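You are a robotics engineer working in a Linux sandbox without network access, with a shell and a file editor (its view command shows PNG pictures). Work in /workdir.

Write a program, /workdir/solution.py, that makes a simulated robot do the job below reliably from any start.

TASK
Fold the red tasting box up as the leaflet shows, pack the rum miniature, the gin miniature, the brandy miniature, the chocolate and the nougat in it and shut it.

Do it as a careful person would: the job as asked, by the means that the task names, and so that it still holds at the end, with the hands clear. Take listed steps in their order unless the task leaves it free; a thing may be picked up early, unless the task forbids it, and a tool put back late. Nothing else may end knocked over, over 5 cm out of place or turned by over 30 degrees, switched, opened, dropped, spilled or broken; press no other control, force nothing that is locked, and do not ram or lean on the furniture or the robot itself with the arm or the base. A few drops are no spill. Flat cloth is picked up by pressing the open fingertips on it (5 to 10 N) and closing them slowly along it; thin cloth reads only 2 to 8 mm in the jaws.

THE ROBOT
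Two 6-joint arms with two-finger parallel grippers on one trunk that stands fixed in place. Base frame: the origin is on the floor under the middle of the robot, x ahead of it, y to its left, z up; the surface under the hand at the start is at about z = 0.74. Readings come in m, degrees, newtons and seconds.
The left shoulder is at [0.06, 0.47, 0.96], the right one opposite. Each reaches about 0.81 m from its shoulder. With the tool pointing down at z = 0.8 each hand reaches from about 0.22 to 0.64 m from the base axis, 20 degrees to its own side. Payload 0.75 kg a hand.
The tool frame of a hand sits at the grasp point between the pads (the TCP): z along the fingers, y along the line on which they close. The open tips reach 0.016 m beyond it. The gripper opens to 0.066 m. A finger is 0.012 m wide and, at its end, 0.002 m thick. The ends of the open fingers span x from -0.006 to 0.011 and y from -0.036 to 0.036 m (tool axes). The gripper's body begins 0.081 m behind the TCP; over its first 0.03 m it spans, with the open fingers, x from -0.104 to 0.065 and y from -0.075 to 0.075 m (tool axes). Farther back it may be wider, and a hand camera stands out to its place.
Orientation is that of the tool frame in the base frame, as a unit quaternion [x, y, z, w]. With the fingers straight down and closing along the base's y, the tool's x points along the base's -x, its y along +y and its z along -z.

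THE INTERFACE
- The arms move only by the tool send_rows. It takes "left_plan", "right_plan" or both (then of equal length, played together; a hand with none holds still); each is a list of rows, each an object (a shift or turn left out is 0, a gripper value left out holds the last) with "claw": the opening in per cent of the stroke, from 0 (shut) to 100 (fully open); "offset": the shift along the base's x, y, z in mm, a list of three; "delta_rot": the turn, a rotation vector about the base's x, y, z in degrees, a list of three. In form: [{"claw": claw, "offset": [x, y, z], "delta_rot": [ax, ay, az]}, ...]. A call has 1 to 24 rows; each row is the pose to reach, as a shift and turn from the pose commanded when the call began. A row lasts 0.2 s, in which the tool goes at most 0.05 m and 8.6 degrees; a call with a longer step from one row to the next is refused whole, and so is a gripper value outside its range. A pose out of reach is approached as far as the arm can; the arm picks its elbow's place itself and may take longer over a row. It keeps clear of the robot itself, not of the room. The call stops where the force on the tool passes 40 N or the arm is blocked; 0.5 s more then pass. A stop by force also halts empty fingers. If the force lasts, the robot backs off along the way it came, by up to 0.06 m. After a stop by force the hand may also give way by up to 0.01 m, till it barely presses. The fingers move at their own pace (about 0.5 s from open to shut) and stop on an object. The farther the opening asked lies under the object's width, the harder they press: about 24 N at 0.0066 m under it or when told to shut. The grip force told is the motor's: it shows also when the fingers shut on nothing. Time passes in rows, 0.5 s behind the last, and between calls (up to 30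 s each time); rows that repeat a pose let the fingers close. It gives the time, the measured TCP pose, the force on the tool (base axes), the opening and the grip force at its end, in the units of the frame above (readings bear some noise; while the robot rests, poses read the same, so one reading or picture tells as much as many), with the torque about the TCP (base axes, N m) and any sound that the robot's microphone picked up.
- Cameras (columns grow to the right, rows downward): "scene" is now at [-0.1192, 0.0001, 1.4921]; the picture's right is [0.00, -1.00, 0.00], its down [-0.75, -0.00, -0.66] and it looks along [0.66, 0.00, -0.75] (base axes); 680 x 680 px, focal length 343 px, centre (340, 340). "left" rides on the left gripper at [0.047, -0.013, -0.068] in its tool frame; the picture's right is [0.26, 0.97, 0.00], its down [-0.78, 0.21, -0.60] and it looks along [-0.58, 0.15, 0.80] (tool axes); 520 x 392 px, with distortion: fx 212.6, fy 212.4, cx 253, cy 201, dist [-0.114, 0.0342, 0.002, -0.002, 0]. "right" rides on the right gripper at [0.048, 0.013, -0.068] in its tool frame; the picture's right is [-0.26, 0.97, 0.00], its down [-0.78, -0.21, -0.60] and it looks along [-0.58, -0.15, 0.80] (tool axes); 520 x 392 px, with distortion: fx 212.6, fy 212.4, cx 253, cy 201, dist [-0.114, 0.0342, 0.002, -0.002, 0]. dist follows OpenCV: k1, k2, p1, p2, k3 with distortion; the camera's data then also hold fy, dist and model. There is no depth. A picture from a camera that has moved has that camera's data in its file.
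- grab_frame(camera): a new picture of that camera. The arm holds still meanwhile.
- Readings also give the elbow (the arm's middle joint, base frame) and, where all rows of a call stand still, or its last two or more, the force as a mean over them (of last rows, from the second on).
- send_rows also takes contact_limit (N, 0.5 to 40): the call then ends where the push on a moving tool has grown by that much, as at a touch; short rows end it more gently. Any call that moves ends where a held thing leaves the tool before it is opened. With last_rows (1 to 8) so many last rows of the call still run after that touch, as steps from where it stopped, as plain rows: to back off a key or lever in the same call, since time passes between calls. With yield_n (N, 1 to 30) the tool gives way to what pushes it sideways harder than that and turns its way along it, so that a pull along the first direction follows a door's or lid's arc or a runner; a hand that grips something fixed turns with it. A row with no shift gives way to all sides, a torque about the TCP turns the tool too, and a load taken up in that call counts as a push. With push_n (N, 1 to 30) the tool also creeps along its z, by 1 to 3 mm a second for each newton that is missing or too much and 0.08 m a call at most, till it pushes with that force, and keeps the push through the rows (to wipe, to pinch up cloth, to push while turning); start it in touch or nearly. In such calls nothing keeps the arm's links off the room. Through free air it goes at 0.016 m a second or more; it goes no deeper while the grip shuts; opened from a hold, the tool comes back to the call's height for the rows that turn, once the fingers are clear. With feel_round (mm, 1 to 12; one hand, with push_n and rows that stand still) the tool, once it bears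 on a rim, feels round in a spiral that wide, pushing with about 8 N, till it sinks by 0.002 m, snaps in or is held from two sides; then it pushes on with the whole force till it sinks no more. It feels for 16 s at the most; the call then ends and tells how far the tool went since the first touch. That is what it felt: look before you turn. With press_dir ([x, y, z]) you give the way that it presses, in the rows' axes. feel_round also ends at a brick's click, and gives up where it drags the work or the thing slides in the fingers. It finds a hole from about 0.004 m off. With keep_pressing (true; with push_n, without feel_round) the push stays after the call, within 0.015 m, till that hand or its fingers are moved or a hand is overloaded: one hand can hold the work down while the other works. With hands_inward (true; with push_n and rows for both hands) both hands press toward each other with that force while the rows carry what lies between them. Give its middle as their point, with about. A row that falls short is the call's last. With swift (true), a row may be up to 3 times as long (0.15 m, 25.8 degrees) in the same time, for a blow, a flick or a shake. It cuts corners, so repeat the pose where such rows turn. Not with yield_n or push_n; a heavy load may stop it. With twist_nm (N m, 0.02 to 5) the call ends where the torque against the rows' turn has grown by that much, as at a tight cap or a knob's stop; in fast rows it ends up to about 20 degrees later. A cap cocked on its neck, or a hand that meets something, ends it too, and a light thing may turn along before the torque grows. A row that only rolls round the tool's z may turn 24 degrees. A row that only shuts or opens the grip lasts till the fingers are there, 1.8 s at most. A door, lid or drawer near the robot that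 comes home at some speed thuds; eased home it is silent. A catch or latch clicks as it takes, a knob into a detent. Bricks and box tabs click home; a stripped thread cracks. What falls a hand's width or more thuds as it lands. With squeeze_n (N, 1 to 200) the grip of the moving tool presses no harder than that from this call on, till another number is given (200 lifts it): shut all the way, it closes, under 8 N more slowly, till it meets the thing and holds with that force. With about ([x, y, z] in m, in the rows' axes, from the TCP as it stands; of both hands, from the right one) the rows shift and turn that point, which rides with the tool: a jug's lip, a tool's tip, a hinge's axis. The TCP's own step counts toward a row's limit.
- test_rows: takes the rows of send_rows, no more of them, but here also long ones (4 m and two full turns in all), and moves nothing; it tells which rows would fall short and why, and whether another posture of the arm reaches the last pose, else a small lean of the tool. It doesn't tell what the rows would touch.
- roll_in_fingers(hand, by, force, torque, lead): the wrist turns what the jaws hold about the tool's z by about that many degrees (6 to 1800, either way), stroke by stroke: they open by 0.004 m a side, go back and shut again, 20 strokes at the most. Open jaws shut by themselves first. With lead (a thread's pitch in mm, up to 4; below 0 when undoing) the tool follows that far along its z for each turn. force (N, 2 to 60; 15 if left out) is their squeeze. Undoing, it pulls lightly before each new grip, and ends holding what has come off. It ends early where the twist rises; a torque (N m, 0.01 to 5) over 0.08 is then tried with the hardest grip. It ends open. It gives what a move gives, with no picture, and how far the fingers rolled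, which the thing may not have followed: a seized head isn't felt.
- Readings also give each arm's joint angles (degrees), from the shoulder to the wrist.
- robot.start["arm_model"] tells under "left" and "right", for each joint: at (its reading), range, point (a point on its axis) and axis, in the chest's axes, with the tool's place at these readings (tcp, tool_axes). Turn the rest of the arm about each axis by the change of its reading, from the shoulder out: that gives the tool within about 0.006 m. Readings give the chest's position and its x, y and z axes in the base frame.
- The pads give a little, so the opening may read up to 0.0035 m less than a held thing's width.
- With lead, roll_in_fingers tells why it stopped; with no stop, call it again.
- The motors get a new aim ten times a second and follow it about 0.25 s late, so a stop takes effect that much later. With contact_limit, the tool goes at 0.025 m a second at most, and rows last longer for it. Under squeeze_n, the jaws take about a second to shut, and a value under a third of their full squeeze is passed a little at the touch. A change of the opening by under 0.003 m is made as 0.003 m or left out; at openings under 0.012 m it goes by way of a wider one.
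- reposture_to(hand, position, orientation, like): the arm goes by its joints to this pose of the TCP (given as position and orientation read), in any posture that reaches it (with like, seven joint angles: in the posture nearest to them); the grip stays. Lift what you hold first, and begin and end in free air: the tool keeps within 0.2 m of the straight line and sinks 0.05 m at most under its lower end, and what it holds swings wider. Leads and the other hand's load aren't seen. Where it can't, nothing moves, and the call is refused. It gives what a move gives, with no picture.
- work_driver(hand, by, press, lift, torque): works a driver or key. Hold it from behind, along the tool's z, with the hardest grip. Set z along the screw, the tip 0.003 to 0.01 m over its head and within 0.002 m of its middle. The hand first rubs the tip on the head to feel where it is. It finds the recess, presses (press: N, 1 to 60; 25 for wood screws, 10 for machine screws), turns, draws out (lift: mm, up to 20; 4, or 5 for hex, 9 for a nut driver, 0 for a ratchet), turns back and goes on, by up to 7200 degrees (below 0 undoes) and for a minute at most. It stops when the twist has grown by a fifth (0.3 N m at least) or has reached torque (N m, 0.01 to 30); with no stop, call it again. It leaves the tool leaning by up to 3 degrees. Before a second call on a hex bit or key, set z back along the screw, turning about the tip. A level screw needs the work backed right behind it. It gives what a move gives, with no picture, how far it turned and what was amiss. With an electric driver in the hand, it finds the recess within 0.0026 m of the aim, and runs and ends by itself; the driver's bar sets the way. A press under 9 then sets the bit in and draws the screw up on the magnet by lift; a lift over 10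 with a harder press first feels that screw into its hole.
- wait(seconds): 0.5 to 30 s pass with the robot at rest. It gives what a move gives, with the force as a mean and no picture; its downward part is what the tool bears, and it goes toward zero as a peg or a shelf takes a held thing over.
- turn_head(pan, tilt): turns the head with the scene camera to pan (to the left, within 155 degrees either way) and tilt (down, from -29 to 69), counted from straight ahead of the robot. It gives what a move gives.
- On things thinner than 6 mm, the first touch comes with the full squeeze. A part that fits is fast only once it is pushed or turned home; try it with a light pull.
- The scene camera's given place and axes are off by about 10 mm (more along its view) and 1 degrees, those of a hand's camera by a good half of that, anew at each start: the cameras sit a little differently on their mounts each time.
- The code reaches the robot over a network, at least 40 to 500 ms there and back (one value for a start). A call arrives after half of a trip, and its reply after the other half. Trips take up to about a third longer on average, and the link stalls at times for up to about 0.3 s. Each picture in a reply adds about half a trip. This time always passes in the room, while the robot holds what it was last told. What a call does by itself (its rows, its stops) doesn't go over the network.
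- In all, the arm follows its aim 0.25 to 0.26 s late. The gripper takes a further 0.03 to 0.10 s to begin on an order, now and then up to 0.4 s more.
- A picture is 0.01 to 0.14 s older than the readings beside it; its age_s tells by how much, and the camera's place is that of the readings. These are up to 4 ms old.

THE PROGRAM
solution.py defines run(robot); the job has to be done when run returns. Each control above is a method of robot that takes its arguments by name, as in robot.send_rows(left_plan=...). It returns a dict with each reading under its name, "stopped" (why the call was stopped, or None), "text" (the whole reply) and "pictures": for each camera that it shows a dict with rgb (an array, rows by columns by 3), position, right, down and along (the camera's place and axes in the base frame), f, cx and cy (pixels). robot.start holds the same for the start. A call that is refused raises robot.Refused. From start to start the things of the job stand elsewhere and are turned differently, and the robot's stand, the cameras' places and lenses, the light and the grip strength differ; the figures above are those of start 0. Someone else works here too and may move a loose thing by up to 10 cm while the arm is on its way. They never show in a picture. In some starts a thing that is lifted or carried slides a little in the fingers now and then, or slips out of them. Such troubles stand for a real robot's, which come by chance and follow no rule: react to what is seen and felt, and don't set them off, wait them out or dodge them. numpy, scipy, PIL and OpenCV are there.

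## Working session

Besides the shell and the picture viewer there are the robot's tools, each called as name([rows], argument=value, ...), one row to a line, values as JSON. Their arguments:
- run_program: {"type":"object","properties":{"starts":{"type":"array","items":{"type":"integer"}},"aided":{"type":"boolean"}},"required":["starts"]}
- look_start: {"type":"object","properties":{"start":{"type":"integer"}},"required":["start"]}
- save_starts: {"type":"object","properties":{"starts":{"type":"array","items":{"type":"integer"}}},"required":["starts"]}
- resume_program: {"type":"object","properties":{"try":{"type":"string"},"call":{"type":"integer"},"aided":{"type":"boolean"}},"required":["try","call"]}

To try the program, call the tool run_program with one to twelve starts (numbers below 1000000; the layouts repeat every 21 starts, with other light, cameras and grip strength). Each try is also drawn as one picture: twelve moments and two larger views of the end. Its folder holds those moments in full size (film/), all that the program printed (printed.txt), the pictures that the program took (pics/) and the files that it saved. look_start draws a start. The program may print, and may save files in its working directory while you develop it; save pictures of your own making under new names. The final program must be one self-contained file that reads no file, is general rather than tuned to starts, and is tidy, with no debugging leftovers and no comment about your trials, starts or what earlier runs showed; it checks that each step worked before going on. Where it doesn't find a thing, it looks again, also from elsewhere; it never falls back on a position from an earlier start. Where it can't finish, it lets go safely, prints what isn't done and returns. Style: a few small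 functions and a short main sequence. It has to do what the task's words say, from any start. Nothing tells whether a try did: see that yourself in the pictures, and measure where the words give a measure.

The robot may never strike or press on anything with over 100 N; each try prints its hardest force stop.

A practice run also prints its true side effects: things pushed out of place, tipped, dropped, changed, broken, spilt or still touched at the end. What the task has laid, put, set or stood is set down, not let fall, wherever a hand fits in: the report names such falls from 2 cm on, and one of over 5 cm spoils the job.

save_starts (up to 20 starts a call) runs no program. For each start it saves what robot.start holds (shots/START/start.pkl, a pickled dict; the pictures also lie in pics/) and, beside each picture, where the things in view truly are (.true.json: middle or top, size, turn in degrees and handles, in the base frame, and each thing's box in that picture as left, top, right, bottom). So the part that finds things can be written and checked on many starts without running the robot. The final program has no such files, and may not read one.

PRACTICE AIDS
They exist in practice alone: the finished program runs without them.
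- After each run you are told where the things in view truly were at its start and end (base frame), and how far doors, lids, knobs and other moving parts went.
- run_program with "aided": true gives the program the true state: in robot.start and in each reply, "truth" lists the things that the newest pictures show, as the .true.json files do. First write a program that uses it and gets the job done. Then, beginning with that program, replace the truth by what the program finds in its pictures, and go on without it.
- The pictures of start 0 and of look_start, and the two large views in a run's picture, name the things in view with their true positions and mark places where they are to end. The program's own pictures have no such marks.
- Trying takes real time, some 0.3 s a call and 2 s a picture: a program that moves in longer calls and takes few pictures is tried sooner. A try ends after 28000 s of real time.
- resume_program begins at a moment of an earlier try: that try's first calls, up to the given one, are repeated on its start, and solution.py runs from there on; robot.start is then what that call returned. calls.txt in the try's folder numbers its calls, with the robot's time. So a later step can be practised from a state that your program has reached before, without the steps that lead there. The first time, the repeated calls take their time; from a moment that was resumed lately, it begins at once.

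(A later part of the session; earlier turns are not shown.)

run_program(starts=[21,26,7,29,31,32,12,14,15,16], aided=true)

```text
start 21: the program ran to its end; ended at 1825 s after 841 calls; force stops 0; side effects: none; picture: runs/082_start21/film.png
truly, at the start (base frame, m): red tasting box middle [0.395, 0.125, 0.741], turned 137.0 degrees; rum miniature middle [0.529, -0.433, 0.75], turned -111.0 degrees; red tasting box inside top [0.394, 0.124, 0.743], turned 137.0 degrees; gin miniature middle [0.375, -0.299, 0.75], turned -10.0 degrees; brandy miniature middle [0.282, -0.233, 0.75], turned 91.0 degrees; chocolate middle [0.37, 0.387, 0.749], turned -27.0 degrees; nougat middle [0.645, 0.409, 0.749], turned 132.0 degrees; red tasting box front wall middle [0.463, 0.199, 0.741], turned to -0.0 degrees (shut 90.0, open 0.0); red tasting box right side middle [0.302, 0.21, 0.741], turned to 0.0 degrees (shut 90.0, open 0.0); red tasting box wall top middle [0.482, 0.219, 0.741], turned to -0.0 degrees (shut 90.0, open 0.0); red tasting box right front ear middle [0.372, 0.285, 0.741], turned to -0.0 degrees (shut 90.0, open 0.0); red tasting box inner wall middle [0.5, 0.239, 0.741], turned to -0.0 degrees (shut 90.0, open 0.0); red tasting box back wall middle [0.327, 0.05, 0.741], turned to -0.0 degrees (shut 90.0, open 0.0); red tasting box left lid wing middle [0.345, -0.1, 0.741], turned to 0.0 degrees (shut 90.0, open 0.0); red tasting box right back ear middle [0.235, 0.136, 0.741], turned to 0.0 degrees (shut 90.0, open 0.0); red tasting box left side middle [0.488, 0.04, 0.741], turned to 0.0 degrees (shut 90.0, open 0.0)
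truly, at the end (base frame, m): red tasting box middle [0.395, -0.014, 0.741], turned 177.0 degrees; rum miniature middle [0.451, -0.002, 0.753], turned 176.0 degrees; red tasting box inside top [0.394, -0.015, 0.743], turned 177.0 degrees; gin miniature middle [0.341, 0.003, 0.753], turned 179.0 degrees; brandy miniature middle [0.395, 0.001, 0.753], turned 177.0 degrees; chocolate middle [0.44, -0.07, 0.752], turned -3.0 degrees; nougat middle [0.345, -0.065, 0.752], turned 176.0 degrees; red tasting box back wall middle [0.39, -0.09, 0.766], turned to 89.6 degrees (shut 90.0, open 0.0); red tasting box right back ear middle [0.316, -0.083, 0.766], turned to 89.6 degrees (shut 90.0, open 0.0); red tasting box wall top middle [0.399, 0.06, 0.789], turned to 91.9 degrees (shut 90.0, open 0.0); red tasting box front wall middle [0.399, 0.063, 0.766], turned to 89.4 degrees (shut 90.0, open 0.0); red tasting box inner wall middle [0.398, 0.056, 0.766], turned to 87.2 degrees (shut 90.0, open 0.0)
truly, parts that move: red tasting box front wall turns from 90 (shut) to 0 (open) degrees: -0 at the start, -0.4 to 90.6 on the way, 89.4 at the end; red tasting box right side turns from 90 (shut) to 0 (open) degrees: 0 at the start, 0 to 137.8 on the way, 89.5 at the end; red tasting box wall top turns from 90 (shut) to 0 (open) degrees: -0 at the start, -0.2 to 93.7 on the way, 91.9 at the end; red tasting box right front ear turns from 90 (shut) to 0 (open) degrees: -0 at the start, -4.8 to 150.3 on the way, 90 at the end; red tasting box inner wall turns from 90 (shut) to 0 (open) degrees: -0 at the start, -0 to 125.8 on the way, 87.2 at the end; red tasting box back wall turns from 90 (shut) to 0 (open) degrees: -0 at the start, -1.8 to 90.5 on the way, 89.6 at the end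; red tasting box left lid wing turns from 90 (shut) to 0 (open) degrees: 0 at the start, 0 to 142.3 on the way, 87.8 at the end; red tasting box right back ear turns from 90 (shut) to 0 (open) degrees: 0 at the start, -5 to 149.5 on the way, 89.6 at the end
DONE
0@0 1@35 2@119 3@277 4@342 5@443 6@579 7@605 8@796 fr89 ri92 in87 ba90 nbe90 fbe90 real 1649s (moves 1473 pics 98)

start 26: the program ran to its end; ended at 1879 s after 846 calls; force stops 0; side effects: none; picture: runs/082_start26/film.png
truly, at the start (base frame, m): red tasting box middle [0.446, -0.106, 0.741], turned 9.0 degrees; rum miniature middle [0.483, -0.345, 0.75], turned 98.0 degrees; red tasting box inside top [0.446, -0.104, 0.743], turned 9.0 degrees; gin miniature middle [0.356, -0.429, 0.75], turned -160.0 degrees; brandy miniature middle [0.618, -0.385, 0.75], turned -114.0 degrees; chocolate middle [0.573, 0.247, 0.749], turned 85.0 degrees; nougat middle [0.369, 0.284, 0.749], turned 143.0 degrees; red tasting box left lid wing middle [0.301, 0.072, 0.741], turned to 0.0 degrees (shut 90.0, open 0.0); red tasting box lid middle [0.415, 0.088, 0.741], turned to 0.0 degrees (shut 90.0, open 0.0); red tasting box lid flap middle [0.4, 0.178, 0.741], turned to 0.0 degrees (shut 90.0, open 0.0); red tasting box left back ear middle [0.306, -0.027, 0.741], turned to 0.0 degrees (shut 90.0, open 0.0); red tasting box back wall middle [0.43, -0.006, 0.741], turned to -0.0 degrees (shut 90.0, open 0.0); red tasting box inner wall middle [0.471, -0.259, 0.741], turned to -0.0 degrees (shut 90.0, open 0.0); red tasting box wall top middle [0.467, -0.232, 0.741], turned to -0.0 degrees (shut 90.0, open 0.0); red tasting box right lid wing middle [0.528, 0.109, 0.741], turned to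 0.0 degrees (shut 90.0, open 0.0); red tasting box front wall middle [0.462, -0.205, 0.741], turned to -0.0 degrees (shut 90.0, open 0.0)
truly, at the end (base frame, m): red tasting box middle [0.399, -0.01, 0.741], turned -1.0 degrees; rum miniature middle [0.455, -0.023, 0.753], turned -1.0 degrees; red tasting box inside top [0.399, -0.009, 0.743], turned -1.0 degrees; gin miniature middle [0.344, -0.023, 0.753], turned -1.0 degrees; brandy miniature middle [0.4, -0.025, 0.753], turned 0.0 degrees; chocolate middle [0.443, 0.043, 0.752], turned 177.0 degrees; nougat middle [0.353, 0.044, 0.752], turned -180.0 degrees; red tasting box wall top middle [0.398, -0.084, 0.79], turned to 89.0 degrees (shut 90.0, open 0.0); red tasting box front wall middle [0.398, -0.087, 0.766], turned to 89.4 degrees (shut 90.0, open 0.0); red tasting box inner wall middle [0.399, -0.08, 0.766], turned to 90.2 degrees (shut 90.0, open 0.0); red tasting box left back ear middle [0.325, 0.064, 0.766], turned to 89.8 degrees (shut 90.0, open 0.0); red tasting box back wall middle [0.4, 0.066, 0.766], turned to 90.4 degrees (shut 90.0, open 0.0); red tasting box right back ear middle [0.475, 0.062, 0.766], turned to 89.8 degrees (shut 90.0, open 0.0)
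truly, parts that move: red tasting box left lid wing turns from 90 (shut) to 0 (open) degrees: 0 at the start, 0 to 136.9 on the way, 87.8 at the end; red tasting box lid turns from 90 (shut) to 0 (open) degrees: 0 at the start, -2.1 to 92.3 on the way, 92.3 at the end; red tasting box lid flap turns from 90 (shut) to 0 (open) degrees: 0 at the start, 0 to 137.8 on the way, 88 at the end; red tasting box left back ear turns from 90 (shut) to 0 (open) degrees: 0 at the start, -3.5 to 150.1 on the way, 89.8 at the end; red tasting box back wall turns from 90 (shut) to 0 (open) degrees: -0 at the start, -2.9 to 90.5 on the way, 90.4 at the end; red tasting box inner wall turns from 90 (shut) to 0 (open) degrees: -0 at the start, -0 to 132.9 on the way, 90.2 at the end; red tasting box wall top turns from 90 (shut) to 0 (open) degrees: -0 at the start, -1 to 91 on the way, 89 at the end; red tasting box right lid wing turns from 90 (shut) to 0 (open) degrees: 0 at the start, 0 to 140.2 on the way, 87.8 at the end
DONE
0@0 1@35 2@105 3@226 4@288 5@420 6@572 7@597 8@798 ri89 in90 ba90 nbe90 fbe90 real 1674s (moves 1493 pics 105)

start 7: the program ran to its end; ended at 228 s after 108 calls; force stops 0; side effects: tasting box lid is still touched; picture: runs/082_start7/film.png
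truly, at the start (base frame, m): red tasting box middle [0.452, -0.078, 0.741], turned 33.0 degrees; rum miniature middle [0.375, -0.397, 0.75], turned 150.0 degrees; red tasting box inside top [0.451, -0.077, 0.743], turned 33.0 degrees; gin miniature middle [0.593, -0.382, 0.75], turned -75.0 degrees; brandy miniature middle [0.502, -0.48, 0.75], turned -93.0 degrees; chocolate middle [0.421, 0.341, 0.749], turned 3.0 degrees; nougat middle [0.542, 0.3, 0.749], turned -89.0 degrees; red tasting box left front ear middle [0.403, -0.233, 0.741], turned to -0.0 degrees (shut 90.0, open 0.0); red tasting box left side middle [0.347, -0.147, 0.741], turned to 0.0 degrees (shut 90.0, open 0.0); red tasting box left lid wing middle [0.246, 0.025, 0.741], turned to 0.0 degrees (shut 90.0, open 0.0); red tasting box lid middle [0.344, 0.086, 0.741], turned to -0.0 degrees (shut 90.0, open 0.0); red tasting box left back ear middle [0.292, -0.064, 0.741], turned to 0.0 degrees (shut 90.0, open 0.0); red tasting box back wall middle [0.396, 0.006, 0.741], turned to -0.0 degrees (shut 90.0, open 0.0); red tasting box lid flap middle [0.294, 0.162, 0.741], turned to 0.0 degrees (shut 90.0, open 0.0); red tasting box front wall middle [0.507, -0.162, 0.741], turned to -0.0 degrees (shut 90.0, open 0.0); red tasting box wall top middle [0.522, -0.185, 0.741], turned to -0.0 degrees (shut 90.0, open 0.0)
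truly, at the end (base frame, m): red tasting box middle [0.454, -0.096, 0.742], turned 20.0 degrees; rum miniature middle [0.375, -0.397, 0.75], turned 150.0 degrees; red tasting box inside top [0.453, -0.094, 0.743], turned 20.0 degrees; gin miniature middle [0.579, -0.402, 0.75], turned 2.0 degrees; brandy miniature middle [0.502, -0.48, 0.75], turned -93.0 degrees; chocolate middle [0.321, 0.422, 0.749], turned 90.0 degrees; nougat middle [0.392, 0.43, 0.749], turned -89.0 degrees; red tasting box lid middle [0.386, 0.088, 0.741], turned to 0.0 degrees (shut 90.0, open 0.0); red tasting box back wall middle [0.419, -0.001, 0.742], turned to -0.0 degrees (shut 90.0, open 0.0); red tasting box left side middle [0.335, -0.139, 0.742], turned to 0.0 degrees (shut 90.0, open 0.0); red tasting box front wall middle [0.488, -0.191, 0.742], turned to 0.0 degrees (shut 90.0, open 0.0); red tasting box lid flap middle [0.355, 0.174, 0.742], turned to 0.0 degrees (shut 90.0, open 0.0); red tasting box left front ear middle [0.371, -0.235, 0.742], turned to 0.0 degrees (shut 90.0, open 0.0); red tasting box wall top middle [0.497, -0.216, 0.742], turned to -0.0 degrees (shut 90.0, open 0.0); red tasting box right lid wing middle [0.494, 0.131, 0.742], turned to 0.1 degrees (shut 90.0, open 0.0); red tasting box left lid wing middle [0.277, 0.052, 0.742], turned to 0.1 degrees (shut 90.0, open 0.0)
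truly, parts that move: red tasting box left front ear turns from 90 (shut) to 0 (open) degrees: -0 at the start, -0 to -0 on the way, 0 at the end; red tasting box left side turns from 90 (shut) to 0 (open) degrees: 0 at the start, 0 to 0 on the way, 0 at the end; red tasting box left lid wing turns from 90 (shut) to 0 (open) degrees: 0 at the start, 0 to 0.1 on the way, 0.1 at the end; red tasting box lid turns from 90 (shut) to 0 (open) degrees: -0 at the start, -0 to -0 on the way, 0 at the end; red tasting box left back ear turns from 90 (shut) to 0 (open) degrees: 0 at the start, 0 to 0 on the way, 0 at the end; red tasting box back wall turns from 90 (shut) to 0 (open) degrees: -0 at the start, -0 to -0 on the way, -0 at the end; red tasting box lid flap turns from 90 (shut) to 0 (open) degrees: 0 at the start, 0 to 0 on the way, 0 at the end; red tasting box front wall turns from 90 (shut) to 0 (open) degrees: -0 at the start, -0 to -0 on the way, 0 at the end
FAILED fold the sides up 108 stopped in row 3 (left hand): the arm was blocked (hand on the other arm); the commanded pose is now the measu
0@0 1@35 2@102  real 190s (moves 129 pics 18)

start 29: the program ran to its end; ended at 1786 s after 793 calls; force stops 0; side effects: none; picture: runs/082_start29/film.png
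truly, at the start (base frame, m): red tasting box middle [0.461, -0.058, 0.741], turned 7.0 degrees; rum miniature middle [0.403, -0.472, 0.75], turned -166.0 degrees; red tasting box inside top [0.46, -0.056, 0.743], turned 7.0 degrees; gin miniature middle [0.594, -0.274, 0.75], turned -63.0 degrees; brandy miniature middle [0.32, -0.268, 0.75], turned 177.0 degrees; chocolate middle [0.566, 0.335, 0.749], turned 4.0 degrees; nougat middle [0.46, 0.41, 0.749], turned 108.0 degrees; red tasting box left lid wing middle [0.322, 0.126, 0.741], turned to 0.0 degrees (shut 90.0, open 0.0); red tasting box left back ear middle [0.324, 0.026, 0.741], turned to 0.0 degrees (shut 90.0, open 0.0); red tasting box lid middle [0.437, 0.137, 0.741], turned to 0.0 degrees (shut 90.0, open 0.0); red tasting box lid flap middle [0.426, 0.227, 0.741], turned to 0.0 degrees (shut 90.0, open 0.0); red tasting box back wall middle [0.449, 0.042, 0.741], turned to -0.0 degrees (shut 90.0, open 0.0); red tasting box left front ear middle [0.348, -0.175, 0.741], turned to -0.0 degrees (shut 90.0, open 0.0); red tasting box left side middle [0.336, -0.073, 0.741], turned to 0.0 degrees (shut 90.0, open 0.0); red tasting box front wall middle [0.473, -0.158, 0.741], turned to -0.0 degrees (shut 90.0, open 0.0); red tasting box wall top middle [0.476, -0.185, 0.741], turned to -0.0 degrees (shut 90.0, open 0.0)
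truly, at the end (base frame, m): red tasting box middle [0.404, 0.005, 0.741], turned 2.0 degrees; rum miniature middle [0.458, -0.006, 0.753], turned 3.0 degrees; red tasting box inside top [0.404, 0.007, 0.743], turned 2.0 degrees; gin miniature middle [0.35, -0.009, 0.753], turned 1.0 degrees; brandy miniature middle [0.404, -0.008, 0.753], turned 3.0 degrees; chocolate middle [0.449, 0.061, 0.752], turned 2.0 degrees; nougat middle [0.353, 0.057, 0.752], turned -178.0 degrees; red tasting box wall top middle [0.406, -0.068, 0.789], turned to 91.6 degrees (shut 90.0, open 0.0); red tasting box left back ear middle [0.326, 0.076, 0.766], turned to 89.7 degrees (shut 90.0, open 0.0); red tasting box back wall middle [0.401, 0.082, 0.766], turned to 90.1 degrees (shut 90.0, open 0.0); red tasting box front wall middle [0.406, -0.071, 0.766], turned to 89.4 degrees (shut 90.0, open 0.0); red tasting box inner wall middle [0.406, -0.064, 0.766], turned to 87.5 degrees (shut 90.0, open 0.0); red tasting box right back ear middle [0.476, 0.081, 0.766], turned to 89.7 degrees (shut 90.0, open 0.0)
truly, parts that move: red tasting box left lid wing turns from 90 (shut) to 0 (open) degrees: 0 at the start, 0 to 137.5 on the way, 87.8 at the end; red tasting box left back ear turns from 90 (shut) to 0 (open) degrees: 0 at the start, -4.5 to 150.4 on the way, 89.7 at the end; red tasting box lid turns from 90 (shut) to 0 (open) degrees: 0 at the start, -1.4 to 92.5 on the way, 92.5 at the end; red tasting box lid flap turns from 90 (shut) to 0 (open) degrees: 0 at the start, 0 to 137.9 on the way, 87.7 at the end; red tasting box back wall turns from 90 (shut) to 0 (open) degrees: -0 at the start, -2.4 to 90.5 on the way, 90.1 at the end; red tasting box left front ear turns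 from 90 (shut) to 0 (open) degrees: -0 at the start, -4.3 to 150 on the way, 89.6 at the end; red tasting box left side turns from 90 (shut) to 0 (open) degrees: 0 at the start, 0 to 137.5 on the way, 89.5 at the end; red tasting box front wall turns from 90 (shut) to 0 (open) degrees: -0 at the start, -0.4 to 90.6 on the way, 89.4 at the end
DONE
0@0 1@35 2@106 3@216 4@285 5@382 6@526 7@554 8@748 fr89 ri92 in88 ba90 nbe90 fbe90 real 1595s (moves 1416 pics 102)

start 31: the program ran to its end; ended at 1751 s after 834 calls; force stops 0; side effects: none; picture: runs/082_start31/film.png
truly, at the start (base frame, m): red tasting box middle [0.33, -0.012, 0.741], turned 25.0 degrees; rum miniature middle [0.278, -0.242, 0.75], turned -102.0 degrees; red tasting box inside top [0.329, -0.011, 0.743], turned 25.0 degrees; gin miniature middle [0.437, -0.333, 0.75], turned -48.0 degrees; brandy miniature middle [0.246, -0.389, 0.75], turned 156.0 degrees; chocolate middle [0.367, 0.34, 0.749], turned 111.0 degrees; nougat middle [0.496, 0.434, 0.749], turned 41.0 degrees; red tasting box back wall middle [0.287, 0.079, 0.741], turned to -0.0 degrees (shut 90.0, open 0.0); red tasting box right back ear middle [0.401, 0.131, 0.741], turned to 0.0 degrees (shut 90.0, open 0.0); red tasting box lid middle [0.247, 0.165, 0.741], turned to -0.0 degrees (shut 90.0, open 0.0); red tasting box right lid wing middle [0.35, 0.217, 0.741], turned to 0.0 degrees (shut 90.0, open 0.0); red tasting box right side middle [0.444, 0.041, 0.741], turned to 0.0 degrees (shut 90.0, open 0.0); red tasting box left front ear middle [0.26, -0.158, 0.741], turned to -0.0 degrees (shut 90.0, open 0.0); red tasting box front wall middle [0.373, -0.104, 0.741], turned to -0.0 degrees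 (shut 90.0, open 0.0); red tasting box wall top middle [0.384, -0.129, 0.741], turned to -0.0 degrees (shut 90.0, open 0.0); red tasting box inner wall middle [0.396, -0.153, 0.741], turned to -0.0 degrees (shut 90.0, open 0.0)
truly, at the end (base frame, m): red tasting box middle [0.401, -0.004, 0.741], turned 2.0 degrees; rum miniature middle [0.457, -0.014, 0.753], turned 4.0 degrees; gin miniature middle [0.349, -0.02, 0.753], turned 2.0 degrees; brandy miniature middle [0.403, -0.016, 0.753], turned 3.0 degrees; chocolate middle [0.446, 0.052, 0.752], turned 1.0 degrees; nougat middle [0.354, 0.048, 0.752], turned 3.0 degrees; red tasting box wall top middle [0.404, -0.077, 0.789], turned to 91.5 degrees (shut 90.0, open 0.0); red tasting box back wall middle [0.398, 0.073, 0.766], turned to 89.7 degrees (shut 90.0, open 0.0); red tasting box left back ear middle [0.324, 0.066, 0.766], turned to 89.6 degrees (shut 90.0, open 0.0); red tasting box front wall middle [0.405, -0.081, 0.766], turned to 89.4 degrees (shut 90.0, open 0.0); red tasting box inner wall middle [0.404, -0.073, 0.766], turned to 87.7 degrees (shut 90.0, open 0.0); red tasting box right back ear middle [0.473, 0.073, 0.766], turned to 89.6 degrees (shut 90.0, open 0.0)
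truly, parts that move: red tasting box back wall turns from 90 (shut) to 0 (open) degrees: -0 at the start, -1.4 to 90.5 on the way, 89.7 at the end; red tasting box right back ear turns from 90 (shut) to 0 (open) degrees: 0 at the start, -8.1 to 151.6 on the way, 89.6 at the end; red tasting box lid turns from 90 (shut) to 0 (open) degrees: -0 at the start, -0.3 to 92.9 on the way, 92.9 at the end; red tasting box right lid wing turns from 90 (shut) to 0 (open) degrees: 0 at the start, 0 to 139.3 on the way, 87.8 at the end; red tasting box right side turns from 90 (shut) to 0 (open) degrees: 0 at the start, 0 to 139.8 on the way, 89.5 at the end; red tasting box left front ear turns from 90 (shut) to 0 (open) degrees: -0 at the start, -3.4 to 149.5 on the way, 89.6 at the end; red tasting box front wall turns from 90 (shut) to 0 (open) degrees: -0 at the start, -1.2 to 90.6 on the way, 89.4 at the end; red tasting box wall top turns from 90 (shut) to 0 (open) degrees: -0 at the start, -1 to 93.3 on the way, 91.5 at the end
DONE
0@0 1@35 2@112 3@243 4@306 5@401 6@590 7@615 8@791 fr89 ri92 in88 ba90 nbe90 fbe90 real 1610s (moves 1433 pics 95)

start 32: the program ran to its end; ended at 603 s after 276 calls; force stops 0; side effects: tasting box lid is still touched; picture: runs/082_start32/film.png
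truly, at the start (base frame, m): red tasting box middle [0.367, -0.079, 0.741], turned 10.0 degrees; rum miniature middle [0.306, -0.328, 0.75], turned -7.0 degrees; red tasting box inside top [0.367, -0.078, 0.743], turned 10.0 degrees; gin miniature middle [0.379, -0.48, 0.75], turned -165.0 degrees; brandy miniature middle [0.652, -0.219, 0.75], turned -85.0 degrees; chocolate middle [0.321, 0.316, 0.749], turned -39.0 degrees; nougat middle [0.526, 0.458, 0.749], turned 14.0 degrees; red tasting box lid middle [0.332, 0.114, 0.741], turned to 0.0 degrees (shut 90.0, open 0.0); red tasting box left lid wing middle [0.218, 0.096, 0.741], turned to 0.0 degrees (shut 90.0, open 0.0); red tasting box back wall middle [0.349, 0.02, 0.741], turned to -0.0 degrees (shut 90.0, open 0.0); red tasting box inner wall middle [0.395, -0.232, 0.741], turned to -0.0 degrees (shut 90.0, open 0.0); red tasting box wall top middle [0.39, -0.205, 0.741], turned to -0.0 degrees (shut 90.0, open 0.0); red tasting box left back ear middle [0.226, -0.003, 0.741], turned to 0.0 degrees (shut 90.0, open 0.0); red tasting box front wall middle [0.385, -0.178, 0.741], turned to -0.0 degrees (shut 90.0, open 0.0); red tasting box left front ear middle [0.262, -0.203, 0.741], turned to -0.0 degrees (shut 90.0, open 0.0); red tasting box lid flap middle [0.316, 0.203, 0.741], turned to 0.0 degrees (shut 90.0, open 0.0)
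truly, at the end (base frame, m): red tasting box middle [0.366, 0.008, 0.742], turned 0.0 degrees; rum miniature middle [0.454, -0.423, 0.75], turned 0.0 degrees; red tasting box inside top [0.366, 0.01, 0.743], turned 0.0 degrees; gin miniature middle [0.379, -0.48, 0.75], turned -165.0 degrees; brandy miniature middle [0.533, -0.424, 0.75], turned 0.0 degrees; chocolate middle [0.325, 0.428, 0.749], turned -90.0 degrees; nougat middle [0.526, 0.458, 0.749], turned 14.0 degrees; red tasting box lid middle [0.366, 0.205, 0.741], turned to 0.0 degrees (shut 90.0, open 0.0); red tasting box lid flap middle [0.366, 0.296, 0.742], turned to 0.0 degrees (shut 90.0, open 0.0); red tasting box right front ear middle [0.442, -0.069, 0.769], turned to 82.0 degrees (shut 90.0, open 0.0); red tasting box back wall middle [0.366, 0.109, 0.741], turned to -0.0 degrees (shut 90.0, open 0.0); red tasting box right lid wing middle [0.482, 0.208, 0.742], turned to 0.1 degrees (shut 90.0, open 0.0); red tasting box left lid wing middle [0.251, 0.208, 0.742], turned to 0.1 degrees (shut 90.0, open 0.0); red tasting box right back ear middle [0.471, 0.109, 0.765], turned to -0.9 degrees (shut 90.0, open 0.0); red tasting box right side middle [0.471, 0.008, 0.765], turned to 82.4 degrees (shut 90.0, open 0.0); red tasting box left back ear middle [0.26, 0.109, 0.765], turned to -1.1 degrees (shut 90.0, open 0.0)
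truly, parts that move: red tasting box lid turns from 90 (shut) to 0 (open) degrees: 0 at the start, -0.1 to 0.7 on the way, 0 at the end; red tasting box left lid wing turns from 90 (shut) to 0 (open) degrees: 0 at the start, 0 to 0.1 on the way, 0.1 at the end; red tasting box back wall turns from 90 (shut) to 0 (open) degrees: -0 at the start, -0.9 to 0.1 on the way, -0 at the end; red tasting box inner wall turns from 90 (shut) to 0 (open) degrees: -0 at the start, -0 to 0.1 on the way, 0 at the end; red tasting box wall top turns from 90 (shut) to 0 (open) degrees: -0 at the start, -0.1 to -0 on the way, -0 at the end; red tasting box left back ear turns from 90 (shut) to 0 (open) degrees: 0 at the start, -3.5 to 0 on the way, -1.1 at the end; red tasting box front wall turns from 90 (shut) to 0 (open) degrees: -0 at the start, -0 to 0.9 on the way, 0.9 at the end; red tasting box left front ear turns from 90 (shut) to 0 (open) degrees: -0 at the start, -3.4 to -0 on the way, -1.1 at the end
FAILED fold the ears in 276 the far front ear won't fold
0@0 1@35 2@98 3@236 nbe-1 fs82 ffe82 fbe-1 real 524s (moves 441 pics 35)

start 12: the program ran to its end; ended at 1505 s after 759 calls; force stops 0; side effects: none; picture: runs/082_start12/film.png
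truly, at the start (base frame, m): red tasting box middle [0.37, 0.004, 0.741], turned -13.0 degrees; rum miniature middle [0.236, -0.177, 0.75], turned 20.0 degrees; red tasting box inside top [0.371, 0.006, 0.743], turned -13.0 degrees; gin miniature middle [0.453, -0.271, 0.75], turned -128.0 degrees; brandy miniature middle [0.309, -0.329, 0.75], turned 50.0 degrees; chocolate middle [0.486, 0.378, 0.749], turned -20.0 degrees; nougat middle [0.544, 0.483, 0.749], turned 127.0 degrees; red tasting box left back ear middle [0.272, 0.131, 0.741], turned to 0.0 degrees (shut 90.0, open 0.0); red tasting box back wall middle [0.394, 0.102, 0.741], turned to -0.0 degrees (shut 90.0, open 0.0); red tasting box inner wall middle [0.334, -0.146, 0.741], turned to -0.0 degrees (shut 90.0, open 0.0); red tasting box wall top middle [0.34, -0.12, 0.741], turned to -0.0 degrees (shut 90.0, open 0.0); red tasting box front wall middle [0.347, -0.094, 0.741], turned to -0.0 degrees (shut 90.0, open 0.0); red tasting box left lid wing middle [0.305, 0.225, 0.741], turned to 0.0 degrees (shut 90.0, open 0.0); red tasting box lid middle [0.416, 0.195, 0.741], turned to 0.0 degrees (shut 90.0, open 0.0); red tasting box left side middle [0.248, 0.034, 0.741], turned to 0.0 degrees (shut 90.0, open 0.0); red tasting box left front ear middle [0.224, -0.066, 0.741], turned to -0.0 degrees (shut 90.0, open 0.0)
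truly, at the end (base frame, m): red tasting box middle [0.388, 0.009, 0.741], turned 1.0 degrees; rum miniature middle [0.443, -0.001, 0.753], turned 1.0 degrees; red tasting box inside top [0.388, 0.011, 0.743], turned 1.0 degrees; gin miniature middle [0.333, -0.006, 0.753], turned 1.0 degrees; brandy miniature middle [0.387, -0.007, 0.753], turned 1.0 degrees; chocolate middle [0.433, 0.064, 0.752], turned -180.0 degrees; nougat middle [0.343, 0.062, 0.752], turned -178.0 degrees; red tasting box left back ear middle [0.313, 0.082, 0.765], turned to 89.8 degrees (shut 90.0, open 0.0); red tasting box back wall middle [0.387, 0.086, 0.766], turned to 90.3 degrees (shut 90.0, open 0.0); red tasting box wall top middle [0.389, -0.064, 0.79], turned to 90.3 degrees (shut 90.0, open 0.0); red tasting box front wall middle [0.389, -0.067, 0.766], turned to 89.4 degrees (shut 90.0, open 0.0); red tasting box inner wall middle [0.389, -0.06, 0.766], turned to 88.9 degrees (shut 90.0, open 0.0); red tasting box right back ear middle [0.462, 0.084, 0.766], turned to 89.8 degrees (shut 90.0, open 0.0)
truly, parts that move: red tasting box left back ear turns from 90 (shut) to 0 (open) degrees: 0 at the start, -3.3 to 149.9 on the way, 89.8 at the end; red tasting box back wall turns from 90 (shut) to 0 (open) degrees: -0 at the start, -3 to 90.5 on the way, 90.3 at the end; red tasting box inner wall turns from 90 (shut) to 0 (open) degrees: -0 at the start, -0 to 130.7 on the way, 88.9 at the end; red tasting box wall top turns from 90 (shut) to 0 (open) degrees: -0 at the start, -0.9 to 92.1 on the way, 90.3 at the end; red tasting box front wall turns from 90 (shut) to 0 (open) degrees: -0 at the start, -0.3 to 90.7 on the way, 89.4 at the end; red tasting box left lid wing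 turns from 90 (shut) to 0 (open) degrees: 0 at the start, 0 to 137.5 on the way, 87.8 at the end; red tasting box lid turns from 90 (shut) to 0 (open) degrees: 0 at the start, -1.8 to 92.3 on the way, 92.3 at the end; red tasting box left side turns from 90 (shut) to 0 (open) degrees: 0 at the start, 0 to 136.7 on the way, 90 at the end
DONE
0@0 1@35 2@105 3@211 4@273 5@367 6@518 7@543 8@717 ri90 in89 ba90 nbe90 fbe90 real 1410s (moves 1263 pics 74)

start 14: the program ran to its end; ended at 131 s after 49 calls; force stops 0; side effects: none; picture: runs/082_start14/film.png
truly, at the start (base frame, m): red tasting box middle [0.39, -0.223, 0.741], turned 4.0 degrees; rum miniature middle [0.336, -0.451, 0.75], turned 12.0 degrees; red tasting box inside top [0.39, -0.221, 0.743], turned 4.0 degrees; gin miniature middle [0.401, -0.609, 0.75], turned -43.0 degrees; brandy miniature middle [0.472, -0.503, 0.75], turned -70.0 degrees; chocolate middle [0.351, 0.28, 0.749], turned 62.0 degrees; nougat middle [0.485, 0.234, 0.749], turned 99.0 degrees; red tasting box left lid wing middle [0.26, -0.032, 0.741], turned to 0.0 degrees (shut 90.0, open 0.0); red tasting box left back ear middle [0.257, -0.132, 0.741], turned to 0.0 degrees (shut 90.0, open 0.0); red tasting box lid middle [0.376, -0.027, 0.741], turned to -0.0 degrees (shut 90.0, open 0.0); red tasting box back wall middle [0.382, -0.122, 0.741], turned to 0.0 degrees (shut 90.0, open 0.0); red tasting box lid flap middle [0.369, 0.064, 0.741], turned to 0.0 degrees (shut 90.0, open 0.0); red tasting box left front ear middle [0.272, -0.334, 0.741], turned to 0.0 degrees (shut 90.0, open 0.0); red tasting box inner wall middle [0.401, -0.377, 0.741], turned to -0.0 degrees (shut 90.0, open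 0.0); red tasting box wall top middle [0.399, -0.35, 0.741], turned to -0.0 degrees (shut 90.0, open 0.0); red tasting box left side middle [0.264, -0.232, 0.741], turned to 0.0 degrees (shut 90.0, open 0.0)
truly, at the end (base frame, m): red tasting box middle [0.39, -0.223, 0.741], turned 4.0 degrees; rum miniature middle [0.336, -0.451, 0.75], turned 12.0 degrees; red tasting box inside top [0.39, -0.221, 0.743], turned 4.0 degrees; gin miniature middle [0.401, -0.609, 0.75], turned -43.0 degrees; brandy miniature middle [0.472, -0.503, 0.75], turned -70.0 degrees; chocolate middle [0.351, 0.28, 0.749], turned 62.0 degrees; nougat middle [0.485, 0.234, 0.749], turned 99.0 degrees; red tasting box inner wall middle [0.401, -0.377, 0.741], turned to -0.0 degrees (shut 90.0, open 0.0); red tasting box left front ear middle [0.272, -0.334, 0.741], turned to 0.0 degrees (shut 90.0, open 0.0); red tasting box wall top middle [0.399, -0.35, 0.741], turned to -0.0 degrees (shut 90.0, open 0.0); red tasting box front wall middle [0.397, -0.323, 0.741], turned to -0.0 degrees (shut 90.0, open 0.0); red tasting box left side middle [0.264, -0.232, 0.741], turned to 0.0 degrees (shut 90.0, open 0.0); red tasting box right front ear middle [0.522, -0.316, 0.742], turned to -0.0 degrees (shut 90.0, open 0.0); red tasting box right side middle [0.515, -0.214, 0.741], turned to -0.0 degrees (shut 90.0, open 0.0); red tasting box left back ear middle [0.257, -0.132, 0.741], turned to 0.0 degrees (shut 90.0, open 0.0); red tasting box back wall middle [0.382, -0.122, 0.741], turned to 0.0 degrees (shut 90.0, open 0.0)
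truly, parts that move: red tasting box left lid wing turns from 90 (shut) to 0 (open) degrees: 0 at the start, 0 to 0 on the way, 0 at the end; red tasting box left back ear turns from 90 (shut) to 0 (open) degrees: 0 at the start, 0 to 0 on the way, 0 at the end; red tasting box lid turns from 90 (shut) to 0 (open) degrees: -0 at the start, -0 to -0 on the way, -0 at the end; red tasting box back wall turns from 90 (shut) to 0 (open) degrees: 0 at the start, 0 to 0 on the way, 0 at the end; red tasting box lid flap turns from 90 (shut) to 0 (open) degrees: 0 at the start, 0 to 0 on the way, 0 at the end; red tasting box left front ear turns from 90 (shut) to 0 (open) degrees: 0 at the start, 0 to 0 on the way, 0 at the end; red tasting box inner wall turns from 90 (shut) to 0 (open) degrees: -0 at the start, -0 to -0 on the way, -0 at the end; red tasting box wall top turns from 90 (shut) to 0 (open) degrees: -0 at the start, -0 to -0 on the way, -0 at the end
FAILED make room 49 the gin miniature isn't to be seen
0@0 1@35  real 124s (moves 54 pics 18)

start 15: the program ran to its end; ended at 1528 s after 772 calls; force stops 0; side effects: none; picture: runs/082_start15/film.png
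truly, at the start (base frame, m): red tasting box middle [0.449, 0.041, 0.741], turned -20.0 degrees; rum miniature middle [0.347, -0.237, 0.75], turned 92.0 degrees; red tasting box inside top [0.45, 0.043, 0.743], turned -20.0 degrees; gin miniature middle [0.349, -0.382, 0.75], turned 147.0 degrees; brandy miniature middle [0.579, -0.391, 0.75], turned 169.0 degrees; chocolate middle [0.357, 0.44, 0.749], turned 67.0 degrees; nougat middle [0.579, 0.437, 0.749], turned -112.0 degrees; red tasting box left back ear middle [0.365, 0.178, 0.741], turned to 0.0 degrees (shut 90.0, open 0.0); red tasting box left side middle [0.331, 0.084, 0.741], turned to 0.0 degrees (shut 90.0, open 0.0); red tasting box back wall middle [0.483, 0.136, 0.741], turned to -0.0 degrees (shut 90.0, open 0.0); red tasting box left lid wing middle [0.408, 0.268, 0.741], turned to 0.0 degrees (shut 90.0, open 0.0); red tasting box lid middle [0.516, 0.226, 0.741], turned to 0.0 degrees (shut 90.0, open 0.0); red tasting box left front ear middle [0.296, -0.013, 0.741], turned to -0.0 degrees (shut 90.0, open 0.0); red tasting box inner wall middle [0.396, -0.105, 0.741], turned to -0.0 degrees (shut 90.0, open 0.0); red tasting box wall top middle [0.405, -0.079, 0.741], turned to -0.0 degrees (shut 90.0, open 0.0); red tasting box front wall middle [0.415, -0.054, 0.741], turned to -0.0 degrees (shut 90.0, open 0.0)
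truly, at the end (base frame, m): red tasting box middle [0.399, 0.011, 0.741], turned 3.0 degrees; rum miniature middle [0.454, 0.001, 0.753], turned 4.0 degrees; red tasting box inside top [0.398, 0.013, 0.743], turned 3.0 degrees; gin miniature middle [0.345, -0.006, 0.753], turned 2.0 degrees; brandy miniature middle [0.398, -0.001, 0.753], turned 4.0 degrees; chocolate middle [0.443, 0.067, 0.752], turned -177.0 degrees; nougat middle [0.351, 0.061, 0.752], turned 4.0 degrees; red tasting box wall top middle [0.403, -0.062, 0.789], turned to 91.9 degrees (shut 90.0, open 0.0); red tasting box back wall middle [0.394, 0.088, 0.766], turned to 89.1 degrees (shut 90.0, open 0.0); red tasting box left back ear middle [0.32, 0.08, 0.765], turned to 89.5 degrees (shut 90.0, open 0.0); red tasting box front wall middle [0.403, -0.065, 0.766], turned to 89.4 degrees (shut 90.0, open 0.0); red tasting box inner wall middle [0.403, -0.058, 0.766], turned to 87.2 degrees (shut 90.0, open 0.0); red tasting box right back ear middle [0.469, 0.089, 0.766], turned to 89.5 degrees (shut 90.0, open 0.0)
truly, parts that move: red tasting box left back ear turns from 90 (shut) to 0 (open) degrees: 0 at the start, -3.2 to 149.8 on the way, 89.5 at the end; red tasting box left side turns from 90 (shut) to 0 (open) degrees: 0 at the start, 0 to 136.7 on the way, 90 at the end; red tasting box back wall turns from 90 (shut) to 0 (open) degrees: -0 at the start, -2.7 to 90.5 on the way, 89.1 at the end; red tasting box left lid wing turns from 90 (shut) to 0 (open) degrees: 0 at the start, 0 to 137.8 on the way, 87.8 at the end; red tasting box lid turns from 90 (shut) to 0 (open) degrees: 0 at the start, -1.4 to 93.5 on the way, 93.5 at the end; red tasting box left front ear turns from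 90 (shut) to 0 (open) degrees: -0 at the start, -3.1 to 150.1 on the way, 90 at the end; red tasting box inner wall turns from 90 (shut) to 0 (open) degrees: -0 at the start, -0 to 132.3 on the way, 87.2 at the end; red tasting box wall top turns from 90 (shut) to 0 (open) degrees: -0 at the start, -0.2 to 93.8 on the way, 91.9 at the end
DONE
0@0 1@35 2@89 3@217 4@284 5@387 6@552 7@578 8@728 fr89 ri92 in87 ba89 nbe90 fbe90 real 1449s (moves 1295 pics 76)

start 16: the program ran to its end; ended at 116 s after 49 calls; force stops 0; side effects: none; picture: runs/082_start16/film.png
truly, at the start (base frame, m): red tasting box middle [0.455, -0.156, 0.741], turned -16.0 degrees; rum miniature middle [0.277, -0.412, 0.75], turned -112.0 degrees; red tasting box inside top [0.455, -0.154, 0.743], turned -16.0 degrees; gin miniature middle [0.589, -0.465, 0.75], turned -39.0 degrees; brandy miniature middle [0.348, -0.518, 0.75], turned -102.0 degrees; chocolate middle [0.341, 0.352, 0.749], turned -146.0 degrees; nougat middle [0.338, 0.195, 0.749], turned -142.0 degrees; red tasting box left back ear middle [0.361, -0.025, 0.741], turned to 0.0 degrees (shut 90.0, open 0.0); red tasting box inner wall middle [0.413, -0.305, 0.741], turned to -0.0 degrees (shut 90.0, open 0.0); red tasting box left front ear middle [0.306, -0.22, 0.741], turned to -0.0 degrees (shut 90.0, open 0.0); red tasting box wall top middle [0.42, -0.279, 0.741], turned to -0.0 degrees (shut 90.0, open 0.0); red tasting box left lid wing middle [0.398, 0.067, 0.741], turned to 0.0 degrees (shut 90.0, open 0.0); red tasting box front wall middle [0.427, -0.253, 0.741], turned to -0.0 degrees (shut 90.0, open 0.0); red tasting box left side middle [0.334, -0.122, 0.741], turned to 0.0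 degrees (shut 90.0, open 0.0); red tasting box back wall middle [0.482, -0.059, 0.741], turned to -0.0 degrees (shut 90.0, open 0.0); red tasting box lid middle [0.508, 0.033, 0.741], turned to 0.0 degrees (shut 90.0, open 0.0)
truly, at the end (base frame, m): red tasting box middle [0.455, -0.156, 0.741], turned -16.0 degrees; rum miniature middle [0.277, -0.412, 0.75], turned -112.0 degrees; red tasting box inside top [0.455, -0.154, 0.743], turned -16.0 degrees; gin miniature middle [0.589, -0.465, 0.75], turned -39.0 degrees; brandy miniature middle [0.348, -0.518, 0.75], turned -102.0 degrees; chocolate middle [0.341, 0.352, 0.749], turned -146.0 degrees; nougat middle [0.338, 0.195, 0.749], turned -142.0 degrees; red tasting box inner wall middle [0.413, -0.305, 0.741], turned to -0.0 degrees (shut 90.0, open 0.0); red tasting box wall top middle [0.42, -0.279, 0.741], turned to -0.0 degrees (shut 90.0, open 0.0); red tasting box front wall middle [0.427, -0.253, 0.741], turned to -0.0 degrees (shut 90.0, open 0.0); red tasting box left front ear middle [0.306, -0.22, 0.741], turned to -0.0 degrees (shut 90.0, open 0.0); red tasting box right front ear middle [0.548, -0.289, 0.741], turned to -0.0 degrees (shut 90.0, open 0.0); red tasting box left side middle [0.334, -0.122, 0.741], turned to 0.0 degrees (shut 90.0, open 0.0); red tasting box right side middle [0.576, -0.19, 0.741], turned to 0.0 degrees (shut 90.0, open 0.0); red tasting box left lid wing middle [0.398, 0.067, 0.741], turned to 0.0 degrees (shut 90.0, open 0.0); red tasting box lid flap middle [0.533, 0.121, 0.741], turned to 0.0 degrees (shut 90.0, open 0.0)
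truly, parts that move: red tasting box left back ear turns from 90 (shut) to 0 (open) degrees: 0 at the start, 0 to 0 on the way, 0 at the end; red tasting box inner wall turns from 90 (shut) to 0 (open) degrees: -0 at the start, -0 to -0 on the way, -0 at the end; red tasting box left front ear turns from 90 (shut) to 0 (open) degrees: -0 at the start, -0 to -0 on the way, -0 at the end; red tasting box wall top turns from 90 (shut) to 0 (open) degrees: -0 at the start, -0 to -0 on the way, -0 at the end; red tasting box left lid wing turns from 90 (shut) to 0 (open) degrees: 0 at the start, 0 to 0 on the way, 0 at the end; red tasting box front wall turns from 90 (shut) to 0 (open) degrees: -0 at the start, -0 to -0 on the way, -0 at the end; red tasting box left side turns from 90 (shut) to 0 (open) degrees: 0 at the start, 0 to 0 on the way, 0 at the end; red tasting box back wall turns from 90 (shut) to 0 (open) degrees: -0 at the start, -0 to -0 on the way, -0 at the end
FAILED make room 49 the nougat isn't to be seen
0@0 1@35  real 111s (moves 50 pics 16)
```

```bash
cd /workdir
./tr 082_start7 100 110 | cut -c1-260; echo; FIT=1 ./tr 082_start32 240 276 | cut -c1-200
```

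```text
100 SIGHT nougat [397. 423. 91. 0.] moved [2. -2. 1.] err [5. -7. 180.] score 1.74 tilt 0
101 travel<step_aside L[170 510 247] e[1 -1 3] F[1 -1 -2] w65.8 g0 | | 452 -78 33 
103 travel<bring L[-31 215 69] e[-1 0 1] F[0 0 1] w0.0 g23 | | 452 -78 33 
104 travel<bring R[-31 -36 68] e[-1 -1 0] F[-1 0 2] w0.0 g25 | | 452 -78 33 
106 bring L[-28 216 -1] e[2 1 -4] F[-5 5 14] w0.0 g23 R[-30 -35 5] e[0 0 2] F[-1 -4 22] w0.0 g25 | | 452 -78 33 
107 bring L[31 197 0] e[-35 2 -4] F[-16 23 11] w0.0 g22 R[-68 -30 5] e[6 -18 2] F[13 -7 11] w0.0 g25 | | 452 -94 20 
108 bring L[32 194 0] e[0 -3 -65] F[0 -2 1] w0.0 g23 R[-68 -33 6] e[0 -3 -64] F[-4 -1 1] w0.0 g24 | | 454 -96 20 !! stopped in row 3 (left hand): the arm was blocked (hand on the other arm); the comma
108 FAILED bring stopped in row 3 (left hand): the arm was blocked (hand on the other arm); the commanded pose is now the measured one
ENDED stopped in row 3 (left hand): the arm was blocked (hand on the other arm); the commanded pose is now the measured one

240 bring L[1 214 3] e[1 -1 0] F[1 -6 19] w0.0 g14 R[0 -150 4] e[0 1 1] F[-5 -8 20] w0.0 g16 | nfe-1 ffe-1 | 338 -94 -1 
241 bring L[19 321 3] e[2 -1 0] F[2 -7 13] w0.0 g14 R[29 -45 4] e[3 -2 1] F[-5 -10 12] w0.0 g16 | nfe-1 ffe-1 | 363 0 0 
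242 bring L[22 332 66] e[3 11 -2] F[0 0 -2] w0.0 g14 R[26 -31 67] e[-4 14 -2] F[0 0 -3] w0.0 g16 | nfe-1 ffe-1 | 366 8 0 
243 FIT s 340/347 box [367.5 5.2 -0.] err [1.5 -2.8 -0.] ns81 nfe-0/-1 fs82
244 travel<step_aside R[-47 -412 246] e[-6 14 2] F[3 1 1] w65.6 g0 | ns81 nbe-1 fs82 fbe-1 | 366 8 0 
245 travel<hold_down L[16 214 82] e[5 14 -1] F[4 -3 -2] w65.6 g0 | ns81 nbe-1 fs82 fbe-1 | 366 8 0 
246 hold_down L[10 200 5] e[0 0 -2] F[0 0 1] w65.6 g0 | ns81 nbe-1 fs82 fbe-1 | 366 8 0 
247 hold_down L[10 201 3] e[0 1 0] F[0 1 21] w65.6 g0 | ns81 nbe-1 fs82 fbe-1 | 366 8 0 
248 travel<fold_ear R[105 -108 74] e[-2 0 -3] F[-3 -3 1] w33.6 g0 | fs82 ffe-1 fbe-1 | 366 8 0 
250 FIT s 317/327 box [367.6 5.5 -0.] err [1.6 -2.5 -0.] ns81 fs82/82
250 FIT R 97/100 box [367.5 5.4 -0.] err [1.5 -2.6 -0.] ns81 fs82/82
251 settle<fold_ear R[107 -105 57] e[1 4 1] F[0 0 1] w33.6 g0 | fs82 ffe-1 | 366 8 0 
252 settle<fold_ear R[108 -109 54] e[1 0 -2] F[7 7 -2] w33.6 g0 | fs82 ffe-1 | 366 8 0 
253 settle<fold_ear R[107 -110 54] e[0 -1 -2] F[0 0 -2] w33.6 g0 | fs82 ffe-1 | 366 8 0 
254 settle<fold_ear R[107 -109 55] e[1 -1 -1] F[2 1 -1] w33.6 g0 | fs82 ffe-1 | 366 8 0 
255 fold_ear R[114 -107 46] e[8 1 14] F[6 5 5] w1.6 g20 | ba-1 li1 fs74 | 366 8 0 
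256 fold_ear R[83 -40 47] e[-1 3 15] F[-2 -2 4] w0.0 g15 | fr1 fs95 ffe158 fbe-1 | 366 9 0 !! stopped in row 23 (right hand): the held thing left the tool; the commanded pose is now the measured one
257 fold_ear L[9 201 3] e[-1 1 0] F[-1 3 11] w65.6 g0 R[87 -37 48] e[3 6 16] F[-7 -7 0] w0.0 g16 | fr1 fs83 ffe86 fbe-1 | 366 9 0 
258 wait<fold_ear L[9 201 3] e[-1 1 0] F[-2 2 12] w65.6 g0 | fr1 fs82 ffe82 fbe-1 | 366 9 0 
259 fold_ear R[71 -68 46] e[4 5 13] F[7 7 -2] w0.0 g15 | fr1 fs82 ffe82 | 366 9 0 
260 let_go<fold_ear R[75 -64 61] e[4 5 13] F[0 1 -2] w30.1 g0 | fr1 fs82 ffe82 | 366 9 0 
261 let_go<fold_ear R[75 -63 117] e[5 5 14] F[-1 0 -2] w30.1 g0 | nbe-1 fs82 ffe82 fbe-1 | 366 9 0 
262 travel<fold_ear R[109 -104 91] e[3 5 14] F[-2 -1 1] w33.0 g0 | nbe-1 fs82 ffe82 fbe-1 | 366 8 0 
264 FIT s 307/313 box [367.9 5.6 0.1] err [1.9 -2.4 0.1] ns81 nbe0/-1 fs82/82 ffe-0/82
264 FIT R 79/83 box [367.9 5.5 0.1] err [1.9 -2.5 0.1] ns81 nbe0/-1 fs82/82 ffe-0/82
265 settle<fold_ear R[107 -111 50] e[0 -2 -6] F[3 3 0] w33.0 g0 | fr1 fs82 ffe82 | 366 8 0 
266 settle<fold_ear R[107 -110 55] e[1 -1 -1] F[0 0 -1] w33.0 g0 | fr1 fs82 ffe82 | 366 8 0 
267 fold_ear R[110 -107 43] e[4 1 11] F[4 3 0] w0.0 g16 | fr1 fs82 ffe82 | 366 8 0 
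268 let_go<fold_ear R[112 -106 48] e[2 1 3] F[4 3 -2] w30.1 g0 | fr1 fs82 ffe82 | 366 8 0 
269 let_go<fold_ear R[110 -107 101] e[0 0 1] F[0 1 -3] w30.1 g0 | nbe-1 fs82 ffe82 fbe-1 | 366 8 0 
270 travel<fold_ear R[108 -109 81] e[2 0 4] F[1 1 2] w33.9 g0 | fr1 fs82 ffe82 fbe-1 | 366 8 0 
272 FIT s 309/313 box [367.9 5.6 0.1] err [1.9 -2.4 0.1] ns81 fs82/82 ffe-0/82
272 FIT R 81/86 box [367.8 5.7 0.1] err [1.8 -2.3 0.1] ns81 fs82/82 ffe-0/82
273 settle<fold_ear R[106 -110 55] e[0 -1 -1] F[-3 -3 2] w33.9 g0 | fr1 fs82 ffe82 | 366 8 0 
274 fold_ear R[109 -107 40] e[3 2 8] F[2 1 -1] w0.0 g16 | fr1 fs82 ffe82 | 366 8 0 
275 let_go<fold_ear R[110 -106 42] e[1 1 0] F[0 0 -1] w30.1 g0 | fr1 fs82 ffe82 | 366 8 0 
276 let_go<fold_ear R[109 -107 97] e[0 0 0] F[1 0 -2] w30.1 g0 | nbe-1 fs82 ffe82 fbe-1 | 366 8 0 
276 FAILED fold_ears the far front ear won't fold
ENDED the far front ear won't fold
```

```bash
cd /workdir && ls runs/082_start16/pics | grep png | tail -7; python3 - <<'E'
import cv2,glob,numpy as np
ims=[]
for s in (14,16):
    f=sorted(glob.glob(f'/workdir/runs/082_start{s}/pics/*scene.png'))[-1]; ims.append(cv2.imread(f)[150:520])
cv2.imwrite('/workdir/v/a.png',np.hstack(ims))
E
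```

```text
044_right.png
047_scene.png
048_scene.png
050_left.png
054_right.png
058_left.png
062_right.png
```

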